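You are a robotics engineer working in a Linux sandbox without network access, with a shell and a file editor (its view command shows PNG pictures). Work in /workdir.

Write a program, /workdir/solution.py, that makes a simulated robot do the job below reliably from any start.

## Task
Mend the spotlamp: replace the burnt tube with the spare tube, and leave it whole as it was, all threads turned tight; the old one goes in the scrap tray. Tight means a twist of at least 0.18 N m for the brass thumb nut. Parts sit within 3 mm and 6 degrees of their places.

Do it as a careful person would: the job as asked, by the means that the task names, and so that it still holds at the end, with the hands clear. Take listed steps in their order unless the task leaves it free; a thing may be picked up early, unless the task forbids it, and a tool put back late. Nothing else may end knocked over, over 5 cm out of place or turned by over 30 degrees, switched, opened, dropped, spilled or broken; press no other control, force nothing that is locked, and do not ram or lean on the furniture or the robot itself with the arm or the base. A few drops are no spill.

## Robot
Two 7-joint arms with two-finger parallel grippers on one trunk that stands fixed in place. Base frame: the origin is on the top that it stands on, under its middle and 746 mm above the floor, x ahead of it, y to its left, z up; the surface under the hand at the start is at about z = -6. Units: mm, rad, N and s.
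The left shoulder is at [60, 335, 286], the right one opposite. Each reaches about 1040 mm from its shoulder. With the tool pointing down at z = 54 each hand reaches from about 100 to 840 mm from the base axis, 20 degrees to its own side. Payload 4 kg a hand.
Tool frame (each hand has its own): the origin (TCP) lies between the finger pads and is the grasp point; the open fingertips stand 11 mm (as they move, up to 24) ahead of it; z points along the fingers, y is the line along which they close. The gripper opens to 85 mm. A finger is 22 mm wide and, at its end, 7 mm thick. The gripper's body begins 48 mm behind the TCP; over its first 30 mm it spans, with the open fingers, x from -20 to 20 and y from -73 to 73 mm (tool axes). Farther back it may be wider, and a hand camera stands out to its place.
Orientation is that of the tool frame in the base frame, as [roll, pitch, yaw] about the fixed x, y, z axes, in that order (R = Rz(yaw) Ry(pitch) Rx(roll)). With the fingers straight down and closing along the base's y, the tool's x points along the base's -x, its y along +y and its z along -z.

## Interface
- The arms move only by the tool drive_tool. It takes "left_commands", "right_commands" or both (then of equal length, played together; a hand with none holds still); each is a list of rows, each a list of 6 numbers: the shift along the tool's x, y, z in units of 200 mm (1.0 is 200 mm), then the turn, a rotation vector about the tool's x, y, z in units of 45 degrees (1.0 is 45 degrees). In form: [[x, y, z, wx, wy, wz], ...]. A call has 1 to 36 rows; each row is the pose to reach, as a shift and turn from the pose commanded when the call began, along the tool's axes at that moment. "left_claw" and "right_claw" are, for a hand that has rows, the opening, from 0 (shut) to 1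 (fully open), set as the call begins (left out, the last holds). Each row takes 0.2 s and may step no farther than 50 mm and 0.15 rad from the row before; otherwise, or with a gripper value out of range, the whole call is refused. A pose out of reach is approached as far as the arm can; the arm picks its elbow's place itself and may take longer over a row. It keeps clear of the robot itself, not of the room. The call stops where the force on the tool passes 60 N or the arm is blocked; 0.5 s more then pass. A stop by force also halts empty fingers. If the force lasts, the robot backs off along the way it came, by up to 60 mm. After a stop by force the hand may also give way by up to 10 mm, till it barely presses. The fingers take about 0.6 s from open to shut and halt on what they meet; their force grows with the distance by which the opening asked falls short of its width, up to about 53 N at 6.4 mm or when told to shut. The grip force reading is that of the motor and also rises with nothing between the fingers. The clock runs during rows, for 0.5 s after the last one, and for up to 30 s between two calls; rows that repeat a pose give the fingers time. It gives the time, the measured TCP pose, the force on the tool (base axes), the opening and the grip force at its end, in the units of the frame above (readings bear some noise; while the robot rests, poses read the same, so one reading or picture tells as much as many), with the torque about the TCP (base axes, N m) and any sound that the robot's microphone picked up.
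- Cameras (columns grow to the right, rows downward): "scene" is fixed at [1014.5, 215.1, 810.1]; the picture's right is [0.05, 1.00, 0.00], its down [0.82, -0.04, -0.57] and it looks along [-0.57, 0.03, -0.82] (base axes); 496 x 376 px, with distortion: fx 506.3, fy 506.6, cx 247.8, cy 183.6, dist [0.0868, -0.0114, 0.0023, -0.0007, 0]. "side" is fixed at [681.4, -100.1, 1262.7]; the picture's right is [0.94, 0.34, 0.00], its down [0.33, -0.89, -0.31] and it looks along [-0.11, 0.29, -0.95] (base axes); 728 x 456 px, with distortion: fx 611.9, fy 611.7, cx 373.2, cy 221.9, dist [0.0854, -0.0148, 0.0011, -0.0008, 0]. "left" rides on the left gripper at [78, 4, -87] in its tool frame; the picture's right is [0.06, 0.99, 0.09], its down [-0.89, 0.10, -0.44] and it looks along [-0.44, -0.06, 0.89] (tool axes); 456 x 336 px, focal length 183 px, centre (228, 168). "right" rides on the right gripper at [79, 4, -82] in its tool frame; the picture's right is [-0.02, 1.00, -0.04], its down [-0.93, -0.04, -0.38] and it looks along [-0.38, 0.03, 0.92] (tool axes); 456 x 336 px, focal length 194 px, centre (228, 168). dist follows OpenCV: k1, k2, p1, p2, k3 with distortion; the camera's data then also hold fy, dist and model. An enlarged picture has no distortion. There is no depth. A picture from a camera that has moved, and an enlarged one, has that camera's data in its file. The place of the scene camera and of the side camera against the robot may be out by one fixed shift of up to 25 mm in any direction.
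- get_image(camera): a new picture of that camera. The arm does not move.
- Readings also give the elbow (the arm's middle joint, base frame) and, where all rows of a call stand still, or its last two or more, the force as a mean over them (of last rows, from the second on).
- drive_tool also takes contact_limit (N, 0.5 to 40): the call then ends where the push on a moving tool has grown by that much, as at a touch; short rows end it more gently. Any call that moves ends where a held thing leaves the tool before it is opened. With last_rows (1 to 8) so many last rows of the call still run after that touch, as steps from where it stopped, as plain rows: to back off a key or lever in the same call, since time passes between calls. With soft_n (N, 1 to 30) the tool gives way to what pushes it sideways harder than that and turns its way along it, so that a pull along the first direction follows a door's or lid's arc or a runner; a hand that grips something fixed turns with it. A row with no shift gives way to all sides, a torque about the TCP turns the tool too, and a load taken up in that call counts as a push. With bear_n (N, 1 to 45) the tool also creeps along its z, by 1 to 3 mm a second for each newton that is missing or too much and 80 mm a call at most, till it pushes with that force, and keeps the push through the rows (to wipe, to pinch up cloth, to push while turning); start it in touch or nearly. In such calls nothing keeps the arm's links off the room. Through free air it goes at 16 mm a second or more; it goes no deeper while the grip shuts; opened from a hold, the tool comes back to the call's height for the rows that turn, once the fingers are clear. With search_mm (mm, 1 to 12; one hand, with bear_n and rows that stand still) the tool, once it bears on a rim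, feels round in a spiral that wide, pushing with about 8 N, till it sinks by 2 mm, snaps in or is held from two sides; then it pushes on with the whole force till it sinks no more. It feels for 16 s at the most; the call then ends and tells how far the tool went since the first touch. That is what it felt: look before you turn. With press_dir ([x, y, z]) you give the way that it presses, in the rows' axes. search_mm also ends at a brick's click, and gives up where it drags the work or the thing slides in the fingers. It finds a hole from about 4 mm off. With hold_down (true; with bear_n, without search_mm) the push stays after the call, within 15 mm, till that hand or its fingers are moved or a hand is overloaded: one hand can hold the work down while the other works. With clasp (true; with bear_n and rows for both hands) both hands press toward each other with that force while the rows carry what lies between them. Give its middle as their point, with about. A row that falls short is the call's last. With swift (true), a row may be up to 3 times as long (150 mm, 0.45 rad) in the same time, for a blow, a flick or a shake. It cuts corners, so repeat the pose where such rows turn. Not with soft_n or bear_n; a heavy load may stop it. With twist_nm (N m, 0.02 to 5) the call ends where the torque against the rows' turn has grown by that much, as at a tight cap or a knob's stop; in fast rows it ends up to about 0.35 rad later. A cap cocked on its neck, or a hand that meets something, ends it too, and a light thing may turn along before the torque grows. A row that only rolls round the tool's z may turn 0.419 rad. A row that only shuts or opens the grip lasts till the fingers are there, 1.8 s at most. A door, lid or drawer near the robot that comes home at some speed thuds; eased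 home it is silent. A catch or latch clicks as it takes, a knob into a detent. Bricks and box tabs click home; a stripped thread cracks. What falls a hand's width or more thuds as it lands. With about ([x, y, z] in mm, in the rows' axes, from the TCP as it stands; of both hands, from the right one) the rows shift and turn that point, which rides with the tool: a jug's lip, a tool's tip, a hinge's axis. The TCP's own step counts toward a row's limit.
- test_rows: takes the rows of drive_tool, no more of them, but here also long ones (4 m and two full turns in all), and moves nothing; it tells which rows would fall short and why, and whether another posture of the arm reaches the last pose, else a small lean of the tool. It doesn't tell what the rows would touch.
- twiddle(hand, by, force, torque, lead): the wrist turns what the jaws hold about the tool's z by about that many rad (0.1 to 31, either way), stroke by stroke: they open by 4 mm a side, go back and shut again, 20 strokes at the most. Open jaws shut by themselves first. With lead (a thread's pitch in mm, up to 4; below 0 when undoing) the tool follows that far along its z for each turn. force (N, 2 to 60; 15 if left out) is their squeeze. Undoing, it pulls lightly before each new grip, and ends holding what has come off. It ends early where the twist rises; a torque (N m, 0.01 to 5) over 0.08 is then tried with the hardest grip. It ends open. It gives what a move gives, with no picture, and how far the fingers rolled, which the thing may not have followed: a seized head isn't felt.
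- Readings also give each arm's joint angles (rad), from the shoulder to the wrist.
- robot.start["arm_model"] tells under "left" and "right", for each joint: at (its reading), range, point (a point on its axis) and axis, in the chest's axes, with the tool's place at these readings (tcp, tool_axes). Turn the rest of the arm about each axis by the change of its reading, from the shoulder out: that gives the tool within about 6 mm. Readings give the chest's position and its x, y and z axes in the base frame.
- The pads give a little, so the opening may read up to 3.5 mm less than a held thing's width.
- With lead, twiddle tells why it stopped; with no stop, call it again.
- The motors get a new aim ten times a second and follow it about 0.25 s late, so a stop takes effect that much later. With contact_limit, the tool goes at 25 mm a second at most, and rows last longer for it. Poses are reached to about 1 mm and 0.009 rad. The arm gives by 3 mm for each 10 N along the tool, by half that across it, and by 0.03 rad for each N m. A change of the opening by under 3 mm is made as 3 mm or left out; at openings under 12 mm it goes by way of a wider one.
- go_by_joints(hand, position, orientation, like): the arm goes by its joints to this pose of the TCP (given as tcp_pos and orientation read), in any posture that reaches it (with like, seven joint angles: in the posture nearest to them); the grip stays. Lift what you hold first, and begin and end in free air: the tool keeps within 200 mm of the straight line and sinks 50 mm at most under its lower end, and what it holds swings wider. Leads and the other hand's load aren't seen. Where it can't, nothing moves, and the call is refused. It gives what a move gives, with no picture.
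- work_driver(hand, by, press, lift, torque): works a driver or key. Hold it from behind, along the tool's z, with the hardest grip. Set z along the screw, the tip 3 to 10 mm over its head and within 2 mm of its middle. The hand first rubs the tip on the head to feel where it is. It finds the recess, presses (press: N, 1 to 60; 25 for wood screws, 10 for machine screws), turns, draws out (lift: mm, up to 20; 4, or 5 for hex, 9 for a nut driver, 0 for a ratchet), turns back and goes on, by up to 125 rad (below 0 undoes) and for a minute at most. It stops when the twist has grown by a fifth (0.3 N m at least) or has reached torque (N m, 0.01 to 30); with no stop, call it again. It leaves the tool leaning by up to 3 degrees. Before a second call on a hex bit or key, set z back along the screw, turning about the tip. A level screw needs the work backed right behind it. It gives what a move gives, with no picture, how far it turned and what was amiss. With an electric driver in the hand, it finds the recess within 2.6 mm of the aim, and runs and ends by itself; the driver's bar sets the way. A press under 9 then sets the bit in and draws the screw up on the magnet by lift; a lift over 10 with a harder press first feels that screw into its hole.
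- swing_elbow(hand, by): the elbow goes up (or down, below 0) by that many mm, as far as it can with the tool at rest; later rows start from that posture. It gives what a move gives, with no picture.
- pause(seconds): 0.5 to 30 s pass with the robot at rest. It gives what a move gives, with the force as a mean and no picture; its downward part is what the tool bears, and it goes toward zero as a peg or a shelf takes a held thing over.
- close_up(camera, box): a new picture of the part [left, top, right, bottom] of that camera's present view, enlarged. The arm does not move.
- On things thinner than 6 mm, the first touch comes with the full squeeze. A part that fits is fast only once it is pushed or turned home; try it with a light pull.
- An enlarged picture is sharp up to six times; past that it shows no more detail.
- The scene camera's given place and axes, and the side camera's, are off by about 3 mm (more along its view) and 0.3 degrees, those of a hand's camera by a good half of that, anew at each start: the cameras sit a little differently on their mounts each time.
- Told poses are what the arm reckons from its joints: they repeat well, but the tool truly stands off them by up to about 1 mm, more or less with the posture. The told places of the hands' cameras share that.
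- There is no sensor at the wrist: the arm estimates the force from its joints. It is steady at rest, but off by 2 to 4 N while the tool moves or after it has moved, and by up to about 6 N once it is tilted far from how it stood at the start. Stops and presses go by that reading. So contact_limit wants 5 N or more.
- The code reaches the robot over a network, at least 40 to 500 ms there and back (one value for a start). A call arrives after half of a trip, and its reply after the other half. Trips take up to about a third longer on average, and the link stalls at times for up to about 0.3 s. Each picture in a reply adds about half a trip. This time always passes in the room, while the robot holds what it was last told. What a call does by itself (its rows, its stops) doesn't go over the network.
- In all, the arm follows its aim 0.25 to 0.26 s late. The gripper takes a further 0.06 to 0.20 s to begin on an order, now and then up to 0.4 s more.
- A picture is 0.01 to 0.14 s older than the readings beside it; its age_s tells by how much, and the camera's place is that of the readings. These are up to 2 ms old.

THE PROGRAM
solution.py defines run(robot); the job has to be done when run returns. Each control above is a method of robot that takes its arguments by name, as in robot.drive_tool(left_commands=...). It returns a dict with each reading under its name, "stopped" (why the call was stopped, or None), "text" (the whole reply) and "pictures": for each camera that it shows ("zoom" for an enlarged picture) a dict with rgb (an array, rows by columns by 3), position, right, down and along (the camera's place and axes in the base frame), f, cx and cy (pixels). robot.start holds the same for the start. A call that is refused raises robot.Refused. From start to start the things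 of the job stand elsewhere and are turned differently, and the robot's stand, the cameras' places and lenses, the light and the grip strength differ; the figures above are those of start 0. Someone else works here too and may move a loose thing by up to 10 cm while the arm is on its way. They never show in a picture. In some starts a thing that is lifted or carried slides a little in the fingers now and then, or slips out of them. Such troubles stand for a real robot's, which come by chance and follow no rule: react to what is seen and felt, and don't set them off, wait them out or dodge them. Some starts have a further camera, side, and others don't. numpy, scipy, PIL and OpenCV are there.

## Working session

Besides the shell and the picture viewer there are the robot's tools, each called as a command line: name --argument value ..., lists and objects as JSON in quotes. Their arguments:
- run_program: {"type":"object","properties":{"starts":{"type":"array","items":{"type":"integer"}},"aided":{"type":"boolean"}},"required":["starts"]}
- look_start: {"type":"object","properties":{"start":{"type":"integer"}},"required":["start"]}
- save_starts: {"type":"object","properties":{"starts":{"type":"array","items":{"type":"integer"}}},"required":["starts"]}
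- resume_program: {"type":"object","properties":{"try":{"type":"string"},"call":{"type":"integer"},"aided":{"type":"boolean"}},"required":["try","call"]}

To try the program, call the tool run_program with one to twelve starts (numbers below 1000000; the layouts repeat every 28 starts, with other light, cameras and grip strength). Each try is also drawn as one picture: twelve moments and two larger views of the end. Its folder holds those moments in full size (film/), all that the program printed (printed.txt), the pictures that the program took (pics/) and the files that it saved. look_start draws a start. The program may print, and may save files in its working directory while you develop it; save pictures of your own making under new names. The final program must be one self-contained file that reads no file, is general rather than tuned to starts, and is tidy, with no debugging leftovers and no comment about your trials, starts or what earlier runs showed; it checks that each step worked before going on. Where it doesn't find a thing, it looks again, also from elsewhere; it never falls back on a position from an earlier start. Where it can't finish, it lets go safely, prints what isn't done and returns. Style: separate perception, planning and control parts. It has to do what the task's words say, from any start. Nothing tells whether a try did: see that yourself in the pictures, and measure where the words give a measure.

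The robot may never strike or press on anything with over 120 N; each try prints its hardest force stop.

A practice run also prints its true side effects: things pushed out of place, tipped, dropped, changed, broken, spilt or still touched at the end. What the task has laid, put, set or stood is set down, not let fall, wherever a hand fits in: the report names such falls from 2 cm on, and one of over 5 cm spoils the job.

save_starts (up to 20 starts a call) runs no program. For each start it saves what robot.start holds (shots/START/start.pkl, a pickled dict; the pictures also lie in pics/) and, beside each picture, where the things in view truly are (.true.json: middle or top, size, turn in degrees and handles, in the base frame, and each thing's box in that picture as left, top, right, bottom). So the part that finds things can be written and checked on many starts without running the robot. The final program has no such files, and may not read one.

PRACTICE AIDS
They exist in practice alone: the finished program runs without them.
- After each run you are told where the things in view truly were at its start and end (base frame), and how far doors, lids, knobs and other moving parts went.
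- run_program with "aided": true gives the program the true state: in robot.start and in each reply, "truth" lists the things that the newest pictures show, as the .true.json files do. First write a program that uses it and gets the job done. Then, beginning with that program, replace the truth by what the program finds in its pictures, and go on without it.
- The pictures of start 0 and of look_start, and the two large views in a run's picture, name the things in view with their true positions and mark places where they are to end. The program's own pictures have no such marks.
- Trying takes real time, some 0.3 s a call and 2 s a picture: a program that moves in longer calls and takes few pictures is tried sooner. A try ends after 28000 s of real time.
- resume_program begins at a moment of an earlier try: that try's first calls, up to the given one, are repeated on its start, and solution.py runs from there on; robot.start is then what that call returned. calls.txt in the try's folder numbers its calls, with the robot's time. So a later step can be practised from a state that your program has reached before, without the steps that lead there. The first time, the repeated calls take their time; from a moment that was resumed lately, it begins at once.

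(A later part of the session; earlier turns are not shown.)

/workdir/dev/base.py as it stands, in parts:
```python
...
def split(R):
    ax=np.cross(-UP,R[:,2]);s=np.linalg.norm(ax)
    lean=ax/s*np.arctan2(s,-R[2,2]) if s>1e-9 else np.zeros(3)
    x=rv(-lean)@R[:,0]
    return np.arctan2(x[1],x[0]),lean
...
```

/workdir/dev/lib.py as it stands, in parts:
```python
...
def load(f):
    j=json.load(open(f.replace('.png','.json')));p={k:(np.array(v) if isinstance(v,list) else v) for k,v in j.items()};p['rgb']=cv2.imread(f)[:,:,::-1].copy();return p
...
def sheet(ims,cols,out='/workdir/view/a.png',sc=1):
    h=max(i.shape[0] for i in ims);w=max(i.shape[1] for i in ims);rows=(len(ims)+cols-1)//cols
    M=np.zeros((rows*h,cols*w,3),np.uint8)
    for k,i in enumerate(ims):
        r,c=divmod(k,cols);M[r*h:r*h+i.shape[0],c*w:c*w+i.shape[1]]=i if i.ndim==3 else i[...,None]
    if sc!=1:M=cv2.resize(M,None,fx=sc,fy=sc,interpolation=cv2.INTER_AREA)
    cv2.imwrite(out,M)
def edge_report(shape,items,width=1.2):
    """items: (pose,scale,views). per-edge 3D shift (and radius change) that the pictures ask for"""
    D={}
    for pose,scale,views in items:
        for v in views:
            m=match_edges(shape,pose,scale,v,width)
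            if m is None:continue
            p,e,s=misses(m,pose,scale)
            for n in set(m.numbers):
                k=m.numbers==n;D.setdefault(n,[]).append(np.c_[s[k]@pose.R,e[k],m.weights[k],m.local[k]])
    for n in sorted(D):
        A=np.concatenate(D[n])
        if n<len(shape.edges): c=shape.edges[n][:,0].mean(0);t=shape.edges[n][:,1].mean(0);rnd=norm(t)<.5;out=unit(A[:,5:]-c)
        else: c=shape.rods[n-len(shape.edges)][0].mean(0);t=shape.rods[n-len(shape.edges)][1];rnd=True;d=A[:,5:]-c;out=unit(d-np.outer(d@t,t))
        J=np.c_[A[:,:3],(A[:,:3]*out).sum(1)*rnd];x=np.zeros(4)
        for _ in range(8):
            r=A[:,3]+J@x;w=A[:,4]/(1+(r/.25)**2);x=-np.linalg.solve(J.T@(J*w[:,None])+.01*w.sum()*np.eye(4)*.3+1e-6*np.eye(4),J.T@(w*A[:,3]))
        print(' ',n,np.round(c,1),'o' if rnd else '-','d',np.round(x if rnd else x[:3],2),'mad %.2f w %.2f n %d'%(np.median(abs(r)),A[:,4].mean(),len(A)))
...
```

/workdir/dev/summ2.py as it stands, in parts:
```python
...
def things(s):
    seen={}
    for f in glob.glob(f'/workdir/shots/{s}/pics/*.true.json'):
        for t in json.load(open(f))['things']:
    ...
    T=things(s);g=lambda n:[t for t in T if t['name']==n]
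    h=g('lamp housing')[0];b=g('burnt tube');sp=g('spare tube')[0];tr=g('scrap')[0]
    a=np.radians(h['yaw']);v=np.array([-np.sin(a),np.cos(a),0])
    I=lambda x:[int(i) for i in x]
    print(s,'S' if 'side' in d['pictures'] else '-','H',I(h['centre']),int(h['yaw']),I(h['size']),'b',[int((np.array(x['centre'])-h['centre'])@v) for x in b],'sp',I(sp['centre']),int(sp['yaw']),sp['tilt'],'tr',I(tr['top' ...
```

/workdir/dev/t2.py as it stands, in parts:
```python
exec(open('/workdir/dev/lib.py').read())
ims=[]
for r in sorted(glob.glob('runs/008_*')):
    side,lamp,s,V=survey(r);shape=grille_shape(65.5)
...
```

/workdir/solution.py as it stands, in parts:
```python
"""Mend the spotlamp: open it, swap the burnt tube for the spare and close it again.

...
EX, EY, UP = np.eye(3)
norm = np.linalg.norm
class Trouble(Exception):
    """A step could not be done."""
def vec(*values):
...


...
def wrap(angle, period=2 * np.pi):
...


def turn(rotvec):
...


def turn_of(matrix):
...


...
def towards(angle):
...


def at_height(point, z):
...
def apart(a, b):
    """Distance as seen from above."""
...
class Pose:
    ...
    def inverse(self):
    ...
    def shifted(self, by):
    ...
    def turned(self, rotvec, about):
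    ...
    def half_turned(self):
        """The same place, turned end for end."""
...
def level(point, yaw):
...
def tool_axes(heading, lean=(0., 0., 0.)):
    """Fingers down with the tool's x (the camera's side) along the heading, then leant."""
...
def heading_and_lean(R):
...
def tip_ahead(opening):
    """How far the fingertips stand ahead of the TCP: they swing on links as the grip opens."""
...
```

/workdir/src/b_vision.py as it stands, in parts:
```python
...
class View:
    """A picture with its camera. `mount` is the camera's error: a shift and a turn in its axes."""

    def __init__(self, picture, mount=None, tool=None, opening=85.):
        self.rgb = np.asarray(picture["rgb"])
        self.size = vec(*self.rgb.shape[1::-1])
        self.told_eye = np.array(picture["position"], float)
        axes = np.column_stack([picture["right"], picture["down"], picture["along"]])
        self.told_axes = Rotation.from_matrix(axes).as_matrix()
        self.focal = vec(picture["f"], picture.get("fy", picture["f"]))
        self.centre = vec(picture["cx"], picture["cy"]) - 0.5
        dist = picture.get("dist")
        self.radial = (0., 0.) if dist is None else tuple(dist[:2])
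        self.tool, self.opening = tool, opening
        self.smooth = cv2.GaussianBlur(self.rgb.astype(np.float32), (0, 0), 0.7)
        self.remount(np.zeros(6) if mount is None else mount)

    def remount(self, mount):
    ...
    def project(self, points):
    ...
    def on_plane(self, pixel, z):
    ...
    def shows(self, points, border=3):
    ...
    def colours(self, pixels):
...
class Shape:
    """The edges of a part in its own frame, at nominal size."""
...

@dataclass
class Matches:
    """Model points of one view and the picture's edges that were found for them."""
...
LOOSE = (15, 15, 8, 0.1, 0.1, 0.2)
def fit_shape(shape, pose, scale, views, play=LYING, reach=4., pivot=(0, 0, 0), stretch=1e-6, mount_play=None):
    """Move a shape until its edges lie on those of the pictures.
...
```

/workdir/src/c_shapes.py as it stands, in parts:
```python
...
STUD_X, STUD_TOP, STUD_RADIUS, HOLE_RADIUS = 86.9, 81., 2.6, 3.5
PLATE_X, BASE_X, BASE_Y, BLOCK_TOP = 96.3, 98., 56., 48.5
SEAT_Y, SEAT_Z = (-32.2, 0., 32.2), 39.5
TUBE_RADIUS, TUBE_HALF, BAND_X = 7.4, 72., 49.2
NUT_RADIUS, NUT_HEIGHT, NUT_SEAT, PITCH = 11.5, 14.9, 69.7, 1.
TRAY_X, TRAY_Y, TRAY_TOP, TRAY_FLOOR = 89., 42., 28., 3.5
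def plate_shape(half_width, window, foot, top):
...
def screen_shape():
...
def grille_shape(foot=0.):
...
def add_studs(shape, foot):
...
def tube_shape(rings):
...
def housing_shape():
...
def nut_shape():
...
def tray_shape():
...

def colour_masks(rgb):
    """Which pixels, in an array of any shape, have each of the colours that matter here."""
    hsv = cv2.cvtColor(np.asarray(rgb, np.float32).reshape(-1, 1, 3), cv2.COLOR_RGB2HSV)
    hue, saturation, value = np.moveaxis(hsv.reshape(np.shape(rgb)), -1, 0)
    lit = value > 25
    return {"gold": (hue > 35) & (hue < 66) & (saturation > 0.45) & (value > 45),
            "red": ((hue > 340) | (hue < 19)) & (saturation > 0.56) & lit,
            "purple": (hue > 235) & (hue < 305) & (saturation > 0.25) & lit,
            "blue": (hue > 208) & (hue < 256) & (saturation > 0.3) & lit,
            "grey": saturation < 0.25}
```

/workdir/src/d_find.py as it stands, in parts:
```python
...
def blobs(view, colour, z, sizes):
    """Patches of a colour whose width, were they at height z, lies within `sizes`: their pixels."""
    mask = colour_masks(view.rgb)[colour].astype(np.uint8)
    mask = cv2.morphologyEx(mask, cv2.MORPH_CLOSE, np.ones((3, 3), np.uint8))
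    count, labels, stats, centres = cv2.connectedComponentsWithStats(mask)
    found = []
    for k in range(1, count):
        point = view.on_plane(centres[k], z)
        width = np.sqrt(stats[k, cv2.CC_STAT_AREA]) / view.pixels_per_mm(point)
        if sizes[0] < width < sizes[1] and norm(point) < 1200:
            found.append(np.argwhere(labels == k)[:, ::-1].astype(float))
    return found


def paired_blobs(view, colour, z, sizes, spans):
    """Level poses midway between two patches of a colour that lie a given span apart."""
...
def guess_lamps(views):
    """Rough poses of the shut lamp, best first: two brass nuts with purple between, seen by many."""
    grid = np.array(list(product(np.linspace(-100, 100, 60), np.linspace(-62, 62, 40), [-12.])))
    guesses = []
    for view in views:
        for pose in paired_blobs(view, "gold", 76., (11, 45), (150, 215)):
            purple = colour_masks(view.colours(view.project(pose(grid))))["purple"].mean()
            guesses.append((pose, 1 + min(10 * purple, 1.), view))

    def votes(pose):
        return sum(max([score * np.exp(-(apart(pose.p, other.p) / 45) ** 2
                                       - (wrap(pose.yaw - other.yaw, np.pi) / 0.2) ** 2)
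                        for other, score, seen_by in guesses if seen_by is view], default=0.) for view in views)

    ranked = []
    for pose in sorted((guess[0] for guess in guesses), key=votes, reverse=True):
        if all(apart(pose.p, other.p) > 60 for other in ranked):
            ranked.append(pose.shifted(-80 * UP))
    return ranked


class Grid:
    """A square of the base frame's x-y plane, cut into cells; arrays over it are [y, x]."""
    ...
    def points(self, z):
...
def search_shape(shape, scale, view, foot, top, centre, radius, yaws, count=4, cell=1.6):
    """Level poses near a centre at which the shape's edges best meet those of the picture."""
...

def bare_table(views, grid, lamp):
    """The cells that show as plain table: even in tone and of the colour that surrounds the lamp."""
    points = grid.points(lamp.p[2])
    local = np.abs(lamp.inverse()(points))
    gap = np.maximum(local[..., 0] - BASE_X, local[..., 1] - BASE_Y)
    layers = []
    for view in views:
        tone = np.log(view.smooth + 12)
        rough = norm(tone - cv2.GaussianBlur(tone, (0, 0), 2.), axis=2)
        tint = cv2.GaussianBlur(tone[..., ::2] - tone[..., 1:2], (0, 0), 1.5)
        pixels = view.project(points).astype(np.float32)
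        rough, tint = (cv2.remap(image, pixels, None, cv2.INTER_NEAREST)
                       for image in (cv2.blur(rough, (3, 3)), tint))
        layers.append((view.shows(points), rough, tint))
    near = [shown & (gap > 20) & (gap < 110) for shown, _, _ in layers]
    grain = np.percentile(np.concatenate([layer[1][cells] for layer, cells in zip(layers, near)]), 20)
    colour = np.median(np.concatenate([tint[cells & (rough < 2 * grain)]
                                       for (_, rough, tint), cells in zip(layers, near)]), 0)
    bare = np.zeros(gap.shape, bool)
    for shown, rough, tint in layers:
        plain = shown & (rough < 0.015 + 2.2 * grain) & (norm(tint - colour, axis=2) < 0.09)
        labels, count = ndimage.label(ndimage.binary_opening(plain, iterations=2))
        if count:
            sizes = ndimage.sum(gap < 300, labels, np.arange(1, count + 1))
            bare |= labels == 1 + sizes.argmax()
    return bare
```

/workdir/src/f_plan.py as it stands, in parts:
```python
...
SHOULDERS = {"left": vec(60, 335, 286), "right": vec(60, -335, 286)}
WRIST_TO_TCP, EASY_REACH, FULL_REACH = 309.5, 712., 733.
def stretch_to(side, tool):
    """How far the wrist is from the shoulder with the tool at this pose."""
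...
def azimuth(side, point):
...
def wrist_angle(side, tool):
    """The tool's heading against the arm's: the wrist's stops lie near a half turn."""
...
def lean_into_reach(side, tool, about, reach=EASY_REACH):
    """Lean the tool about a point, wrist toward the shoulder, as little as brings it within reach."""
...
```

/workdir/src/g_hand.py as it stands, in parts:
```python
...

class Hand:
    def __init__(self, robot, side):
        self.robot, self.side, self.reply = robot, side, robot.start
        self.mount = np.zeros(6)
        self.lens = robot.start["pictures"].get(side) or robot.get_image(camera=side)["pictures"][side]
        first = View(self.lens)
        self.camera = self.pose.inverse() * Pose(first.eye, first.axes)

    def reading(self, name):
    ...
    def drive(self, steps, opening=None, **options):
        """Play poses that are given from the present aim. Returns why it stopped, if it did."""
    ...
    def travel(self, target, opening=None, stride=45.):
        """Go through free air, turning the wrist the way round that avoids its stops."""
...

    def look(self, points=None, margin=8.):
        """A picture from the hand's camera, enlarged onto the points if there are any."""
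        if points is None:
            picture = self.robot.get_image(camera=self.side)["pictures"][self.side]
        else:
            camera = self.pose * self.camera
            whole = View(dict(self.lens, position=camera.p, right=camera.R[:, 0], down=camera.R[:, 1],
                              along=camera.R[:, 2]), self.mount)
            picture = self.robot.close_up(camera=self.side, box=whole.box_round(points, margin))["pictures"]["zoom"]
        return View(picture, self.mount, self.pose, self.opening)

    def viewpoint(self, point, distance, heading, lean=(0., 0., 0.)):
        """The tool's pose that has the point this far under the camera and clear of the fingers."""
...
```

View /workdir/view/a.png

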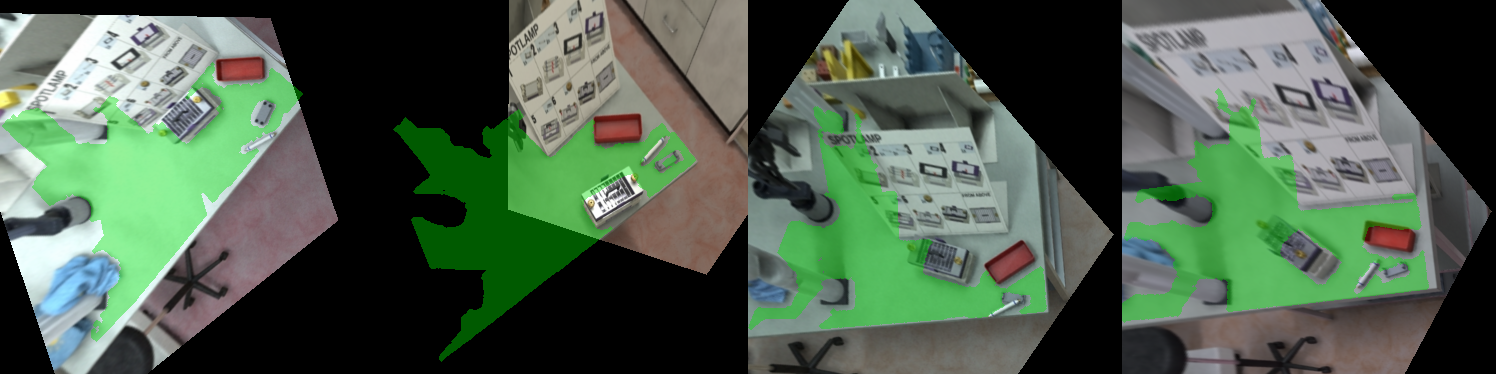

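```bash
cd /workdir && python3 - <<'E'
s=open('/workdir/src/c_shapes.py').read()
i=s.index('def colour_masks')
s=s[:i]+'''def colour_masks(rgb, light):
    """Which pixels have each of the colours that matter here; `light` is the table's brightness."""
    hsv = cv2.cvtColor(np.asarray(rgb, np.float32).reshape(-1, 1, 3), cv2.COLOR_RGB2HSV)
    hue, saturation, value = np.moveaxis(hsv.reshape(np.shape(rgb)), -1, 0)
    lit = value > 25
    return {"gold": (hue > 35) & (hue < 66) & (saturation > 0.45) & (value > 45),
            "red": ((hue > 340) | (hue < 19)) & (saturation > 0.56) & lit,
            "purple": (hue > 235) & (hue < 305) & (saturation > 0.25) & lit,
            "blue": (hue > 208) & (hue < 256) & (saturation > 0.3) & lit,
            "dark": (value < 0.72 * light) & ((saturation < 0.3) | ~lit)}


def mirrored(xs, ys, z):
    return np.array([(s * x, y, z) for s in (-1, 1) for x in xs for y in ys], float)


@dataclass
class Kind:
    """What a part looks like and how it is held."""
    shape: Shape
    half: tuple       # half its length and width
    rest: float       # the height of its origin when it lies on the table
    top: float        # the height of its main edges over its origin
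    colour: str
    marks: np.ndarray  # points that have that colour
    pinch: tuple = (0., 0., 0.)   # where the fingertips go
    width: float = 0.             # its width there
    seat: float = 0.              # the height of its origin in the lamp

    @property
    def round(self):
        return self.half[0] == self.half[1]

    def corners(self, start=-1., end=1.):
        """The corners of its top between two shares of its half length."""
        return np.array([(x * self.half[0], y * self.half[1], self.top) for x in (start, end) for y in (-1, 1)])


END_BAR = (70, 76, 82, 92), (-40, -25, -12, 12, 25, 40)
RETAINER = Kind(plate_shape(52.3, (64.7, 44), 0, 10.8), (PLATE_X, 53), 0, 10.8, "dark", mirrored(*END_BAR, 10.8),
                (0, 48.15, 2.5), 8.3, BLOCK_TOP)
SCREEN = Kind(screen_shape(), (PLATE_X, 57), 0, 5.5, "purple", mirrored(*END_BAR, 5.5), (0, 54.35, 8), 4.7, 59.7)
GRILLE = Kind(grille_shape(), (PLATE_X, 51), 0, 4.2, "dark", mirrored((3, 9, 15, 21), (0,), 26), (0, 0, 11), 6.8, 65.5)
SPARE = Kind(tube_shape((47, 51.4, 56.2)), (TUBE_HALF, 8), TUBE_RADIUS, 0, "blue",
             mirrored((48.4, 49.2, 50), (-3, 0, 3), 6.6), (0, 0, -5), 2 * TUBE_RADIUS, SEAT_Z)
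BURNT = replace(SPARE, shape=tube_shape((25.3, 56.2)), colour="dark", marks=mirrored((32, 40, 48), (-3, 0, 3), 6.6))
NUT = Kind(nut_shape(), (NUT_RADIUS, NUT_RADIUS), 0, NUT_HEIGHT, "gold", mirrored((5, 7, 9), (-4, 0, 4), NUT_HEIGHT),
           (0, 0, 3), 2 * NUT_RADIUS, NUT_SEAT)
TRAY = Kind(tray_shape(), (TRAY_X, TRAY_Y), 0, TRAY_TOP, "red", mirrored((20, 45, 70), (-24, 24), 14))
HOUSING = housing_shape()
SHUT_LAMP = grille_shape(GRILLE.seat)
STUDS = add_studs(Shape(), NUT_SEAT)


'''
open('/workdir/src/c_shapes.py','w').write(s)
s=open('/workdir/src/d_find.py').read()
s=s.replace('colour_masks(view.rgb)','colour_masks(view.rgb, view.light)').replace('pose(grid))))[','pose(grid))), view.light)[')
s=s.replace('def bare_table','''def colour_share(kind, pose, scale, views):
    """The share of the part's coloured points that have its colour in the pictures."""
    marks = pose(kind.marks * scale)
    hits = [colour_masks(view.colours(view.project(marks)), view.light)[kind.colour][view.shows(marks)]
            for view in views]
    return np.concatenate(hits + [[False]]).mean()


def recognise(kind, guess, scale, views, play=LOOSE, reach=5., pivot=(0, 0, 0)):
    """The part's pose, if the pictures show such a part about where it is guessed to be."""
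    fit = fit_shape(kind.shape, guess, scale, views, play, reach, pivot)
    share = colour_share(kind, fit.pose, scale, views)
    trace("recognise", kind, guess, fit, share, views)  # DEV
    return fit.pose if fit.support > 0.6 and share > 0.35 else None


def guess_places(kind, scale, view, table, centre, radius):
    """Rough poses, best first, at which a wide picture seems to show such a part."""
    foot = table + kind.rest * scale
    z = foot + kind.top * scale
    if kind is NUT:
        guesses = [level(at_height(view.on_plane(pixels.mean(0), z - 5), foot), 0.)
                   for pixels in blobs(view, "gold", z, (13, 50))]
    elif kind is TRAY:
        boxes = [cv2.minAreaRect(view.on_plane(pixels, z - 8)[:, :2].astype(np.float32))
                 for pixels in blobs(view, "red", z, (70, 220))]
        guesses = [level(vec(*middle, foot), np.radians(angle + 90 * (size[0] < size[1])))
                   for middle, size, angle in boxes if max(size) < 260 and min(size) < 150]
    else:
        guesses = search_shape(kind.shape, scale, view, foot, kind.top, centre, radius,
                               np.linspace(0, np.pi, 72, endpoint=False), count=8, cell=2.)
        if kind is SPARE:
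            span = 2 * BAND_X * scale
            guesses += paired_blobs(view, "blue", z + 5, (2, 18), (0.9 * span, 1.2 * span))
    fits = [fit_shape(kind.shape, guess, scale, [view], reach=7.) for guess in guesses
            if apart(guess.p, centre) < radius]
    rated = [(fit.support + colour_share(kind, fit.pose, scale, [view]), fit.pose) for fit in fits]
    return [pose for rating, pose in sorted(rated, key=lambda pair: -pair[0]) if rating > 0.75]


def burnt_seat(lamp, scale, views):
    """Which of the lamp's seats holds the tube whose ends are blackened."""
    def brightness(y):
        marks = lamp((BURNT.marks + (0, y, SEAT_Z)) * scale)
        return np.median(np.concatenate([view.colours(view.project(marks))[view.shows(marks)] for view in views]))

    ranked = sorted(SEAT_Y, key=brightness)
    return ranked[0] if brightness(ranked[0]) < 0.7 * brightness(ranked[1]) else None


def bare_table''')
open('/workdir/src/d_find.py','w').write(s)
s=open('/workdir/src/b_vision.py').read()
s=s.replace('tool=None, opening=85.):','tool=None, opening=85., light=None):')
s=s.replace('''        self.remount(np.zeros(6) if''','''        self.light = light or np.percentile(self.smooth.max(2), 70)
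        self.remount(np.zeros(6) if''')
open('/workdir/src/b_vision.py','w').write(s)
E
cat >> src/f_plan.py <<'E'
def choose_side(lamp):
    """The arm that reaches both nuts best."""
    return min(SHOULDERS, key=lambda side: max(apart(lamp((x, 0, 0)), SHOULDERS[side]) for x in (-STUD_X, STUD_X)))


def grip_on(kind, scale, heading, side=1, along=0., pitch=0., roll=0.):
    """The tool's pose in the part's frame. Pitch raises the camera's side, roll goes round the part."""
    tips = vec(*kind.pinch) * (1, side, 1) * scale + along * EX
    upright = Pose(tips + UP * tip_ahead(kind.width * scale), tool_axes(heading))
    return upright.turned(upright.R[:, 1] * pitch, along * EX).turned(EX * roll, along * EX)


class Bench:
    """Where the table is bare, and so where there is room for the hand and for parts laid aside."""

    def __init__(self, views, lamp, scale):
        self.grid, self.scale = Grid(lamp.p, 700, 4.), scale
        self.bare = bare_table(views, self.grid, lamp)
        self.low = self.bare | self.covered(lamp, (BASE_X, BASE_Y), 25)
        self.headroom = self.depth(self.low)

    def covered(self, pose, half, margin):
        local = np.abs(level(pose.p, pose.yaw).inverse()(self.grid.points(0.)))
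        return (local[..., :2] < np.multiply(half, self.scale) + margin).all(2)

    def depth(self, cells):
        """How far each cell lies inside the cells given; below zero, outside."""
        return self.grid.cell * (ndimage.distance_transform_edt(cells) - ndimage.distance_transform_edt(~cells))

    def read(self, layer, points):
        index = np.clip(self.grid.index(points), 0, self.grid.count - 1)
        return layer[index[..., 1], index[..., 0]]

    def crowding(self, tool):
        """How far the camera and the knuckles stand over ground that may hold something tall."""
        over = self.read(self.headroom, tool([(100, 0, -87), (0, 65, -60), (0, -65, -60)]))
        return np.clip(15 - over, 0, 80).sum()

    def free_place(self, kind, side, lamp, others):
        """A place for a part that is near the lamp, well within reach and clear of the other things."""
        free = self.bare & ~self.covered(lamp, (BASE_X, BASE_Y), 30)
        for other in others:
            free &= ~self.covered(other.pose, other.kind.half, 25 if other.kind.round else 10)
        room = self.depth(free)
        centres = self.grid.points(lamp.p[2] + kind.rest * self.scale)[::3, ::3].reshape(-1, 3)
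        span = norm((centres - SHOULDERS[side])[:, :2], axis=1)
        centres = centres[(span > 280) & (span < 640) & (centres[:, 0] > 170) & (self.read(room, centres) > 30)]
        outline = np.array(list(product(np.linspace(-1, 1, 7), np.linspace(-1, 1, 4), [0.])))
        outline *= vec(*kind.half, 0) * self.scale
        best = (np.inf, None)
        for twist in (0.,) if kind.round else np.radians(np.arange(-75, 91, 15)):
            gap = self.read(room, centres[:, None] + level((0, 0, 0), lamp.yaw + twist)(outline)).min(1, initial=99)
            cost = norm((centres - lamp.p)[:, :2], axis=1) + 40 * abs(twist) + 12 * np.maximum(35 - gap, 0)
            cost += 3 * np.maximum(115 - self.read(self.headroom, centres), 0) + np.where(gap < 12, np.inf, 0)
            for share in (0.25, 0.5, 0.75):
                passing = lamp.p + share * (centres - lamp.p)
                swept = passing[:, None] + level((0, 0, 0), lamp.yaw + share * twist)(outline)
                cost += 4 * np.maximum(-self.read(self.headroom, swept), 0).max(1)
                cost += 2 * np.maximum(80 - self.read(self.headroom, passing), 0)
            if len(cost) and cost.min() < best[0]:
                best = cost.min(), level(centres[cost.argmin()], lamp.yaw + twist)
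        if best[1] is None:
            raise Trouble("there is no room on the table to lay the parts aside")
        return best[1]

    def awkwardness(self, side, tool):
        """A cost for holding the tool so: out of reach, near the wrist's stops or close to something."""
        wrist = abs(wrist_angle(side, tool))
        return (40 * max(stretch_to(side, tool.shifted(20 * UP)) - EASY_REACH, 0) + 10 * wrist
                + 600 * max(wrist - 2.2, 0) + 0.5 * self.crowding(tool))

    def choose_grip(self, kind, side, source, goal):
        """The grip that suits both taking the part and putting it, either way round, at its goal."""
        if kind.round:
            grips = [(grip_on(kind, self.scale, heading), 0.) for heading in np.radians(np.arange(0, 360, 30))]
        elif kind in (SPARE, BURNT):
            grips = [(grip_on(kind, self.scale, heading, 1, along, pitch, roll),
                      abs(along) + 250 * pitch + 250 * abs(roll))
                     for heading, along, pitch, roll in product(
                         (0., np.pi), (0., -12., 12.), np.arange(0, 0.75, 0.08),
                         np.arange(-0.48, 0.5, 0.08) if kind is SPARE else (0.,))]
        else:
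            grips = [(grip_on(kind, self.scale, heading, flank), 0.) for heading in (0., np.pi) for flank in (1, -1)]

        def cost(pair):
            grip, price = pair
            return (price + self.awkwardness(side, source * grip)
                    + self.choose_put(kind, side, grip.inverse(), goal, kind is BURNT)[1])

        return min(grips, key=cost)[0]

    def choose_put(self, kind, side, held, goal, may_roll=False):
        """The tool's pose that has the held part lie at its goal, and the cost of that pose."""
        if kind.round:
            options = [(level(goal.p, yaw), 0.) for yaw in np.radians(np.arange(0, 360, 30))]
        elif kind in (SPARE, BURNT):
            fingers = held.R[2]
            upright = -np.arctan2(fingers[1], -fingers[2])
            options = [(Pose(way.p, way.R @ turn(EX * (upright + roll))), 250 * abs(roll))
                       for way in (goal, goal.half_turned())
                       for roll in (np.arange(-0.5, 0.55, 0.1) if may_roll else (0.,))]
        else:
            options = [(goal, 0.)]
        tools = [(pose * held.inverse(), price) for pose, price in options]
        return min(((tool, price + self.awkwardness(side, tool)) for tool, price in tools), key=lambda pair: pair[1])


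E
sed -i 's/^@dataclass\nclass Kind/X/' src/c_shapes.py; python3 - <<'E'
s=open('/workdir/src/c_shapes.py').read().replace('@dataclass\nclass Kind','@dataclass(eq=False)\nclass Kind');open('/workdir/src/c_shapes.py','w').write(s)
s=open('/workdir/src/g_hand.py').read()
s=s.replace('self.mount = np.zeros(6)','self.mount, self.light = np.zeros(6), None').replace('self.pose, self.opening)','self.pose, self.opening, self.light)')
s=s.replace('''    def look(self''','''    def trim(self, target, points, tolerance, tries=10):
        """Nudge the tool till these points of it stand over their places at the target pose."""
        for attempt in range(tries):
            error = target(points) - self.pose(points)
            if norm(error[:, :2], axis=1).max() < tolerance * (1 + attempt / tries) and abs(error[:, 2].mean()) < 1:
                return None
            step = self.pose.inverse() * target
            stopped = self.drive([Pose(0.7 * step.p, turn(0.7 * turn_of(step.R)))] * 2)
            if stopped:
                return stopped
        return None

    def slide(self, direction, legs, limit=TOUCH):
        """Go straight by (distance, stride) legs, or till the tool meets something: then tell why."""
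        marks, gone = [], 0.
        for distance, stride in legs:
            if distance > 0:
                marks += list(gone + np.linspace(0, distance, int(distance / stride) + 2)[1:])
                gone += distance
        way, gone = self.pose.R.T @ direction, 0.
        for first in range(0, len(marks), 36):
            batch = marks[first:first + 36]
            stopped = self.drive([Pose(way * (mark - gone), np.eye(3)) for mark in batch], contact_limit=limit)
            if stopped:
                return stopped
            gone = batch[-1]
        return None

    def set_fingers(self, opening):
        self.drive([Pose(np.zeros(3), np.eye(3))] * 3, opening)

    def twiddle(self, by, **options):
        self.reply = self.robot.twiddle(hand=self.side, by=float(by), lead=float(np.copysign(PITCH, by)), **options)
        return self.reply["stopped"]

    def look(self''')
s=s.replace('class Hand:','TOUCH = 6.5   # N: a push that counts as a touch\n\n\nclass Hand:')
open('/workdir/src/g_hand.py','w').write(s)
E
cat > src/h_job.py <<'E'
# ======================================================================================
# Control: the job
# ======================================================================================

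HIGH = 360.   # a height of the TCP from which the hand clears all that stands on the table
TIGHTENING = 0.3
MOUNT_PLAY = (2, 2, 6, 0.004, 0.004, 0.004)


@dataclass(eq=False)
class Part:
    name: str
    kind: Kind
    pose: Pose = None    # where it was last seen or left
    aside: Pose = None   # its place while the lamp is open


class Job:
    def __init__(self, robot):
        self.robot = robot
        self.hand = self.lamp = self.bench = self.held = self.seat_y = None
        self.scale = 1.
        self.nuts = [Part("first thumb nut", NUT), Part("second thumb nut", NUT)]
        self.plates = [Part("safety grille", GRILLE), Part("filter screen", SCREEN), Part("tube retainer", RETAINER)]
        self.burnt, self.spare, self.tray = Part("burnt tube", BURNT), Part("spare tube", SPARE), Part("scrap tray", TRAY)

    @property
    def table(self):
        return self.lamp.p[2]

    def in_lamp(self, x=0., y=0., z=0.):
        return Pose(self.lamp(vec(x, y, z) * self.scale), self.lamp.R)

    # ---- moving about

    def fly(self, target, opening=None, height=None, stride=45.):
        """Go to a pose by way of a height at which hand and load pass over the lamp."""
        hand = self.hand
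        height = height or self.table + 100 * self.scale + 40
        stops = [Pose(at_height(pose.p, height), pose.R) for pose in (hand.pose, target)
                 if pose.p[2] < height - 8 and apart(hand.pose.p, target.p) > 15]
        for pose in [lean_into_reach(hand.side, stop, stop.p, FULL_REACH - 6) for stop in stops] + [target]:
            stopped = hand.travel(pose, opening, stride)
            if stopped:
                return stopped
        return None

    def views_of(self, kind, pose, heading=None, distance=175.):
        """Go over a part and take enlarged pictures of it."""
        hand, side = self.hand, self.hand.side
        if heading is None:
            heading = (pose if not kind.round else level(pose.p, azimuth(side, pose.p))).facing(pose.p - SHOULDERS[side]).yaw
        self.fly(hand.viewpoint(pose((0, 0, kind.top * self.scale)), distance, heading), 85)
        spans = [(-1, 1)] if kind.round else [(-1, -0.2), (0.2, 1)]
        return [hand.look(pose(kind.corners(*span) * self.scale), 10) for span in spans]

    # ---- getting to know the place

    def survey(self):
        views = [View(picture) for picture in self.robot.start["pictures"].values()]
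        guess = [pose for pose in guess_lamps(views) if pose.p[0] > 200][0]
        hands = {side: Hand(self.robot, side) for side in SHOULDERS}
        self.hand = hand = hands.pop(choose_side(guess))
        idle, = hands.values()
        idle.travel(Pose(at_height(idle.pose.p, HIGH + 20), idle.pose.R))
        rest = SHOULDERS[idle.side] * (1, 1.5, 1) + (230, 0, 130)
        idle.travel(Pose(rest, tool_axes(azimuth(idle.side, rest) + 2 * np.sign(idle.wrist))))
        hand.travel(Pose(at_height(hand.pose.p, HIGH), hand.pose.R))
        way, out = np.sign(hand.wrist), azimuth(hand.side, guess.p)
        hand.travel(hand.viewpoint(guess((0, 0, 70)), 350, out + 2.2 * way))
        wide = [hand.look()]
        hand.light = wide[0].light
        close = [hand.look(guess((0, 0, 70)), 150)]
        fit = max((fit_shape(SHUT_LAMP, pose, scale, close, stretch=0.05) for scale in np.arange(0.94, 1.13, 0.03)
                   for pose in search_shape(SHUT_LAMP, scale, close[0], guess.p[2], 70, guess.p, 50,
                                            guess.yaw + np.arange(-0.2, 0.21, 0.025), 1)), key=lambda f: f.support)
        top, radial = fit.pose((0, 0, 70 * fit.scale)), towards(out)
        for angle, lean in ((2.3, 0.3 * way * radial), (0.78, 0.3 * np.cross(radial, UP)),
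                            (-0.78, -0.3 * way * radial), (-2.3, 0 * radial)):
            hand.travel(hand.viewpoint(top, 175, out + way * angle, lean))
            close += [hand.look(fit.pose((GRILLE.corners(*span) + GRILLE.seat * UP) * fit.scale))
                      for span in ((-1, -0.3), (0.3, 1))]
        hand.travel(hand.viewpoint(top, 350, out - 2.2 * way))
        wide.append(hand.look())
        close.append(hand.look(top, 120))
        for reach in (7, 3):
            fit = fit_shape(SHUT_LAMP, fit.pose, fit.scale, close, (15, 15, 15, 1e-4, 1e-4, 0.2), reach,
                            stretch=0.05, mount_play=MOUNT_PLAY)
        self.lamp, self.scale, hand.mount = fit.pose.facing(radial), fit.scale, close[0].mount
        trace("lamp", fit.pose.p, np.degrees(self.lamp.yaw), fit.scale, fit.support, hand.mount)  # DEV
        near = at_height(0.55 * self.lamp.p, self.table)
        for angle in (-0.8, 0.8):
            hand.travel(hand.viewpoint(near, 440, azimuth(hand.side, near) + way * angle))
            wide.append(hand.look())
        hand.travel(hand.viewpoint(top, 350, self.lamp.yaw))
        for view in wide:
            view.remount(hand.mount)
        self.bench = Bench(wide, self.lamp, self.scale)
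        for part in (self.spare, self.tray):
            guesses = [pose for view in wide[:2] for pose in guess_places(part.kind, self.scale, view, self.table, self.lamp.p, 420)]
            part.pose = guesses[0] if guesses else None
            trace(part.name, [g.p for g in guesses])  # DEV
        placed = []
        for part in self.plates[::-1] + self.nuts:
            part.pose = part.aside = self.bench.free_place(part.kind, hand.side, self.lamp, placed)
            placed.append(part)
            trace(part.name, "aside", part.aside.p, np.degrees(part.aside.yaw))  # DEV

    # ---- taking and putting

    def inspect(self, part, guess):
        play = (15, 15, 2, 1e-4, 1e-4, 1e-4) if part.kind.round else (15, 15, 8, 1e-4, 0.05, 0.2) if part.kind in (SPARE, BURNT) else LOOSE
        views = self.views_of(part.kind, guess)
        pose = recognise(part.kind, guess, self.scale, views, play, 8)
        return pose and recognise(part.kind, pose, self.scale, views, play, 2)

    def holds(self, kind):
        return abs(self.hand.opening - kind.width * self.scale) < 2.4

    def reach_for(self, kind, tool, clearance=7.):
        """Bring the open fingers round a part."""
        hand, opening = self.hand, kind.width * self.scale + 2 * clearance
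        self.fly(tool.shifted(32 * UP), opening)
        hand.trim(tool.shifted(32 * UP), [(0, 0, 20)], 0.7, 4)
        drop = hand.pose.p[2] - tool.p[2]
        hand.slide(-UP, [(drop, 4)])
        hand.trim(tool, [(0, 0, 20)], 0.5, 6)

    def take(self, part, goal, rise):
        hand, kind = self.hand, part.kind
        grip = self.bench.choose_grip(kind, hand.side, part.pose, goal)
        self.reach_for(kind, part.pose * grip, 3 if kind is BURNT else 7)
        hand.set_fingers(kind.width * self.scale - 4 if kind in (SPARE, BURNT) else 0)
        if not self.holds(kind):
            raise Trouble("missed " + part.name)
        self.held = hand.pose.inverse() * part.pose
        hand.slide(UP, [(rise, 5)], 15)

    def set_down(self, part, place):
        hand, kind = self.hand, part.kind
        tool = self.bench.choose_put(kind, hand.side, self.held, place, True)[0]
        self.fly(tool.shifted(35 * UP), stride=30)
        hand.slide(-UP, [(hand.pose.p[2] - tool.p[2] - 6, 5), (12, 1)])
        trace("set down", hand.pose.p[2] - tool.p[2])  # DEV
        self.let_go(part)

    def let_go(self, part, clearance=6.):
        part.pose, self.held = self.hand.pose * self.held, None
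        self.hand.set_fingers(part.kind.width * self.scale + 2 * clearance)
        self.hand.travel(self.hand.pose.shifted(30 * UP), stride=10)

    def check_hold(self, kind):
        hand = self.hand
        guess = hand.pose * self.held
        facing = guess.facing(hand.pose.R[:, 0])
        spans = [(-1, 1)] if kind.round else [(-1, 0.2), (0.5, 1)]
        views = [hand.look(facing(kind.corners(*span) * self.scale), 10) for span in spans]
        play = (4, 4, 1, 0.01, 0.01, 1e-4) if kind.round else (6, 1, 4, 1e-4 if kind in (SPARE, BURNT) else 0.02, 0.08, 0.02)
        pose = recognise(kind, guess, self.scale, views, play, 4, self.held.inverse()((0, 0, 18)))
        held = hand.pose.inverse() * pose
        trace("held", held.p, "moved", held.p - self.held.p, np.degrees(turn_of(held.R @ self.held.R.T)))  # DEV
        self.held = held

    # ---- the steps

    def undo_nut(self, nut, end):
        hand = self.hand
        nut.pose = self.inspect(nut, self.in_lamp(end * STUD_X, 0, NUT_SEAT + 0.7))
        tool = level(nut.pose.p, heading_and_lean(hand.pose.R)[0]) * grip_on(NUT, self.scale, 0.)
        self.reach_for(NUT, tool)
        for _ in range(6):
            hand.twiddle(-19, force=40)
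            if self.holds(NUT):
                break
            hand.trim(Pose(at_height(tool.p, hand.pose.p[2]), tool_axes(heading_and_lean(hand.pose.R)[0])), [(0, 0, 20), (0, 0, -40)], 0.6, 5)
        self.held = grip_on(NUT, self.scale, 0.).inverse()
        hand.slide(UP, [(12, 3)], 15)
        self.check_hold(NUT)
        self.set_down(nut, nut.aside)

    def lift_off(self, plate):
        plate.pose = self.inspect(plate, self.in_lamp(z=plate.kind.seat))
        trace("seat", self.lamp.inverse()(plate.pose.p) / self.scale)  # DEV
        self.take(plate, plate.aside, (STUD_TOP - plate.kind.seat) * self.scale + 8)
        self.set_down(plate, plate.aside)

    def measure_housing(self):
        views = self.views_of(RETAINER, self.in_lamp(z=BLOCK_TOP))
        fit = fit_shape(HOUSING, self.lamp, self.scale, views, (5, 5, 0.5, 1e-4, 1e-4, 0.05), 3)
        trace("housing", HOUSING, self.lamp, fit, 1, views)  # DEV
        self.lamp = fit.pose
        return views

    def scrap_burnt(self):
        self.tray.pose = self.inspect(self.tray, self.tray.pose)
        views = self.measure_housing()
        self.seat_y = burnt_seat(self.lamp, self.scale, views)
        self.burnt.pose = recognise(BURNT, self.in_lamp(0, self.seat_y, SEAT_Z), self.scale, views, (1, 1, 0.3, 1e-4, 1e-4, 0.01), 2)
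        goal = level(at_height(self.tray.pose.p, self.table + (TRAY_FLOOR + TUBE_RADIUS) * self.scale), self.tray.pose.yaw)
        self.take(self.burnt, goal, 30)
        self.set_down(self.burnt, goal)

    def fit_spare(self):
        hand = self.hand
        self.measure_housing()
        self.spare.pose = self.inspect(self.spare, self.spare.pose)
        goal = self.in_lamp(0, self.seat_y, SEAT_Z)
        self.take(self.spare, goal, 25)
        self.lower_into(self.spare, goal, 18.5 * self.scale, 64)
        self.let_go(self.spare, 2.5)
        views = self.measure_housing()
        recognise(SPARE, self.in_lamp(0, self.seat_y, SEAT_Z), self.scale, views, (3, 3, 3, 1e-4, 0.05, 0.05), 3)

    def lower_into(self, part, goal, above, span):
        hand, kind = self.hand, part.kind
        self.fly(self.bench.choose_put(kind, hand.side, self.held, goal)[0].shifted((above + 14) * UP), stride=30)
        self.check_hold(kind)
        tool = self.bench.choose_put(kind, hand.side, self.held, goal)[0]
        hand.travel(tool.shifted(above * UP), stride=5)
        hand.trim(tool.shifted(above * UP), self.held([(span, 0, 0), (-span, 0, 0)]), 0.4)
        trace("trimmed", (hand.pose * self.held)([(span, 0, 0), (-span, 0, 0)]) - (tool * self.held)([(span, 0, 0), (-span, 0, 0)]))  # DEV
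        hand.slide(-UP, [(6, 1), (above - 10, 2.5), (8, 1)])
        trace("lowered", hand.pose.p - tool.p)  # DEV

    def put_back(self, plate):
        plate.pose = self.inspect(plate, plate.pose)
        goal = self.in_lamp(z=plate.kind.seat)
        self.take(plate, goal, 25)
        self.lower_into(plate, goal, (STUD_TOP - plate.kind.seat) * self.scale + 2.5, STUD_X)
        self.let_go(plate)
        plate.pose = self.inspect(plate, goal)
        trace("seat", self.lamp.inverse()(plate.pose.p) / self.scale)  # DEV

    def start_nut(self, nut, end):
        hand = self.hand
        views = self.views_of(NUT, self.in_lamp(end * STUD_X, 0, 60), distance=140)
        fit = fit_shape(STUDS, self.lamp, self.scale, views, (2, 2, 0.1, 1e-4, 1e-4, 1e-4), 1.5)
        trace("stud", STUDS, self.lamp, fit, 1, views)  # DEV
        nut.pose = self.inspect(nut, level(at_height(nut.pose.p, self.table), 0))
        goal = self.in_lamp(end * STUD_X, 0, STUD_TOP - 5)
        self.take(nut, goal, 25)
        self.lower_into(nut, goal, 7, 0)

    def tighten_nut(self, nut, end):
        hand = self.hand
        for _ in range(6):
            if hand.twiddle(15, force=20, torque=TIGHTENING):
                break
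            hand.look(self.in_lamp(end * STUD_X, 0, 80).p, 20)
        hand.look(self.in_lamp(end * STUD_X, 0, 80).p, 20)
        self.let_go(nut)
        nut.pose = self.inspect(nut, self.in_lamp(end * STUD_X, 0, NUT_SEAT))

    def steps(self):
        ends = list(zip(self.nuts, (1, -1)))
        return ([(self.survey,)] + [(self.undo_nut, *pair) for pair in ends]
                + [(self.lift_off, plate) for plate in self.plates] + [(self.scrap_burnt,), (self.fit_spare,)]
                + [(self.put_back, plate) for plate in self.plates[::-1]]
                + [(step, *pair) for pair in ends for step in (self.start_nut, self.tighten_nut)])


def run(robot):
    job = Job(robot)
    for step, *arguments in job.steps():
        step(*arguments)
E
cat > dev/wrap.py <<'E'

# ---------------- DEV WRAPPER
import pickle, base64, zlib, io, traceback, time
np.set_printoptions(precision=2, suppress=True, linewidth=250)
_LOG = open('log.txt', 'w'); _FITS = []; _N = [0]; _TRUTH = []
_KINDS = dict(RETAINER=RETAINER, SCREEN=SCREEN, GRILLE=GRILLE, SPARE=SPARE, BURNT=BURNT, NUT=NUT, TRAY=TRAY)
_TN = dict(RETAINER='tube retainer', SCREEN='filter screen', GRILLE='safety grille', SPARE='spare tube', BURNT='burnt tube', NUT='brass thumb nut', TRAY='scrap tray')
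def _nm(o): return next((k for k, v in globals().items() if v is o and k.isupper()), '?')
def _f(x): return '%.3f' % x if isinstance(x, (float, np.floating)) else str(x).replace('\n', '')
def trace(*a):
    if len(a) == 6 and isinstance(a[3], Fit):
        tag, kind, guess, fit, share, views = a; n = _nm(kind)
        T = [t for t in _TRUTH if t['name'] == _TN.get(n, 'lamp housing')]
        t = min(T, key=lambda t: apart(np.array(t['centre']), fit.pose.p), default=None)
        _FITS.append((_N[0], tag, n, (guess.p, guess.R), (fit.pose.p, fit.pose.R), fit.scale, [(getattr(v, 'call', -1), v.mount, v.tool and (v.tool.p, v.tool.R), v.opening, v.light) for v in views]))
        a = ('#%d' % (len(_FITS) - 1), tag, n, fit.pose.p, 'yaw %.1f tilt %.1f' % (np.degrees(fit.pose.yaw), np.degrees(fit.pose.tilt)), 'd', guess.R.T @ (fit.pose.p - guess.p), 'sup %.2f col %.2f' % (fit.support, share), t and ('TRUE', t['centre'], t['yaw'], t['tilt'], t['foot_top_z'][0]))
    print('  *', *map(_f, a), file=_LOG, flush=True)
_vi = View.__init__
def _vinit(self, *a, **k): _vi(self, *a, **k); self.call = _N[0]
View.__init__ = _vinit
class _Proxy:
    def __init__(s, r): s._r = r; s.start = r.start; s.Refused = r.Refused
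    def __getattr__(s, name):
        def call(**k):
            r = getattr(s._r, name)(**k); _N[0] += 1
            if r.get('truth'): _TRUTH[:] = r['truth']
            r.pop('truth', None)
            for c, p in r.get('pictures', {}).items(): _PICS[_N[0]] = dict(p, rgb=cv2.imencode('.jpg', np.asarray(p['rgb'])[:, :, ::-1], [cv2.IMWRITE_JPEG_QUALITY, 97, cv2.IMWRITE_JPEG_SAMPLING_FACTOR, cv2.IMWRITE_JPEG_SAMPLING_FACTOR_444])[1])
            if 'left_tcp_pos' in r and name not in ('get_image', 'close_up'):
                h = k.get('hand') or ('left' if 'left_commands' in k else 'right' if 'right_commands' in k else _SIDE[0]); _SIDE[0] = h
                hd, le = heading_and_lean(Rotation.from_euler('xyz', r[h + '_orientation']).as_matrix())
                ex = [x[:150] for x in r['text'].split('\n') if not x.startswith(('left_', 'right_', 'chest', 'time_s', 'left joints', 'right joints', 'stopped'))]
                o = {a[:6]: (round(b, 2) if isinstance(b, float) else b) for a, b in k.items() if 'commands' not in a and a != 'hand'}
                print(_N[0], name[:5], h[0], len(k.get(h + '_commands', [])), o or '', 't', r['time_s'], r[h + '_tcp_pos'], 'h%.1f' % np.degrees(hd), np.degrees(le[:2]).round(1), 'F', r[h + '_wrist_force'], 'Tz', r[h + '_wrist_torque'][2], 'w', r[h + '_grip_width'], 'g', r[h + '_grasp_force'], 'j', r[h + '_joint angles'][6], ('STOP ' + r['stopped'][:130].replace('the force on the tool changed by as much as was asked', 'touch').split('; the commanded')[0]) if r['stopped'] else '', ex or '', file=_LOG, flush=True)
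            return r
        return call
_PICS = {}; _SIDE = ['left']
class _P(pickle.Pickler):
    def persistent_id(s, o):
        if isinstance(o, _Proxy): return 'robot'
        if isinstance(o, (Kind, Shape)): return _nm(o)
        if isinstance(o, type) and globals().get(o.__name__) is o and o.__module__ == Job.__module__: return o.__name__
def _dump(job):
    b = io.BytesIO(); _P(b).dump(job.__dict__); return zlib.compress(b.getvalue())
def _undump(data, robot):
    class U(pickle.Unpickler):
        def persistent_load(s, i): return robot if i == 'robot' else globals()[i]
    return U(io.BytesIO(zlib.decompress(data))).load()
_run, _steps = run, Job.steps
def _dev_steps(job):
    first = 0
    if _RESUME:
        first, _N[0], data = _RESUME; job.__dict__.update(_undump(base64.b64decode(data), job.robot)); job.hand.reply = job.robot.start
    out = []
    for i, st in list(enumerate(_steps(job)))[first:_LAST]:
        k = next(j for j, x in enumerate(st) if callable(x))
        def f(*a, i=i, g=st[k]):
            if i: open('state_%d_%d.bin' % (i, _N[0]), 'wb').write(_dump(job))
            print('== step', i, g.__name__, [getattr(x, 'name', x) for x in a], 'call', _N[0], file=_LOG, flush=True)
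            return g(*a)
        out.append((*st[:k], f, *st[k + 1:]))
    _JOB.append(job)
    return out
Job.steps = _dev_steps; _JOB = []
def run(robot):
    t0 = time.time()
    try:
        _run(_Proxy(robot))
        if 'extra' in globals(): extra(_JOB[0])
    except Exception: print(traceback.format_exc()[-700:]); print(traceback.format_exc(), file=_LOG, flush=True)
    finally: pickle.dump((_FITS, _PICS), open('fits.pkl', 'wb')); print('real %.0f s cpu %.0f' % (time.time() - t0, time.process_time()), file=_LOG, flush=True)
E
cat > dev/build.py <<'E'
"""build.py final | dev [last_step] | resume RUN STEP [last_step] [extra.py]"""
import sys,glob,base64,re
src=''.join(open(f).read() for f in sorted(glob.glob('/workdir/src/*.py')))
a=sys.argv[1:];ex=open(a.pop()).read() if a[-1].endswith('.py') else ''
if a[0]=='final': src=''.join(l for l in src.splitlines(True) if '# DEV' not in l)
else:
    res=None;last=a[1:]
    if a[0]=='resume':
        f,=glob.glob(f'/workdir/runs/{a[1]}/state_{a[2]}_*.bin');n=int(f.split('_')[-1][:-4]);last=a[3:]
        res=(int(a[2]),n,base64.b64encode(open(f,'rb').read()).decode());print('resume runs/%s at call'%a[1],n)
    src+=open('/workdir/dev/wrap.py').read()+f'\n_RESUME={res!r}\n_LAST={int(last[0]) if last else None}\n'+ex
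compile(src,'solution.py','exec');open('/workdir/solution.py','w').write(src)
E
sed -i '1a def trace(*a): pass' dev/lib.py
cat > dev/t3.py <<'E'
exec(open('/workdir/dev/lib.py').read())
ims=[]
for r in sorted(glob.glob('runs/008_*')):
    side,lamp,s,V=survey(r);t0=time.time()
    W=[v for t,v in V if t=='over'];B=Bench(W,lamp,s);im=np.dstack([B.bare*120,B.low*120,B.bare*120]).astype(np.uint8);placed=[]
    for k in (RETAINER,SCREEN,GRILLE,NUT,NUT):
        p=B.free_place(k,side,lamp,placed);placed.append(Part('',k,p));cv2.polylines(im,[B.grid.index(p(k.corners()[[0,1,3,2]]*s))],True,(0,0,255))
    cv2.circle(im,tuple(B.grid.index(SHOULDERS[side])),5,(255,255,0));print(r,time.time()-t0)
    for k in (SPARE,TRAY):
        for v in W[:2]:
            G=guess_places(k,s,v,lamp.p[2],lamp.p,420);print([(g.p.round(),round(np.degrees(g.yaw))) for g in G],round(time.time()-t0,1))
        if G:
            g=B.choose_grip(SPARE,side,G[0],lamp) if k is SPARE else B.choose_grip(BURNT,side,lamp,G[0]);print(g.p,round(time.time()-t0,1))
    ims.append(im[::-1])
sheet(ims,4)
E
python3 dev/t3.py; python3 dev/build.py dev
```

```text
runs/008_start1 0.5456488132476807
[] 1.6
[] 2.8
[(array([657., 558.,  -4.]), 3)] 2.8
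[(array([657., 554.,  -4.]), 3)] 2.8
[ 0.    0.   18.82] 2.9
runs/008_start19 0.5027351379394531
[] 1.6
[] 2.7
[(array([680., 314.,  -4.]), 7)] 2.7
[] 2.7Traceback (most recent call last):
  File "/workdir/dev/t3.py", line 7, in <module>
    p=B.free_place(k,side,lamp,placed);placed.append(Part('',k,p));cv2.polylines(im,[B.grid.index(p(k.corners()[[0,1,3,2]]*s))],True,(0,0,255))
  File "/workdir/src/f_plan.py", line 92, in free_place
    raise Trouble("there is no room on the table to lay the parts aside")
Trouble: there is no room on the table to lay the parts aside
```

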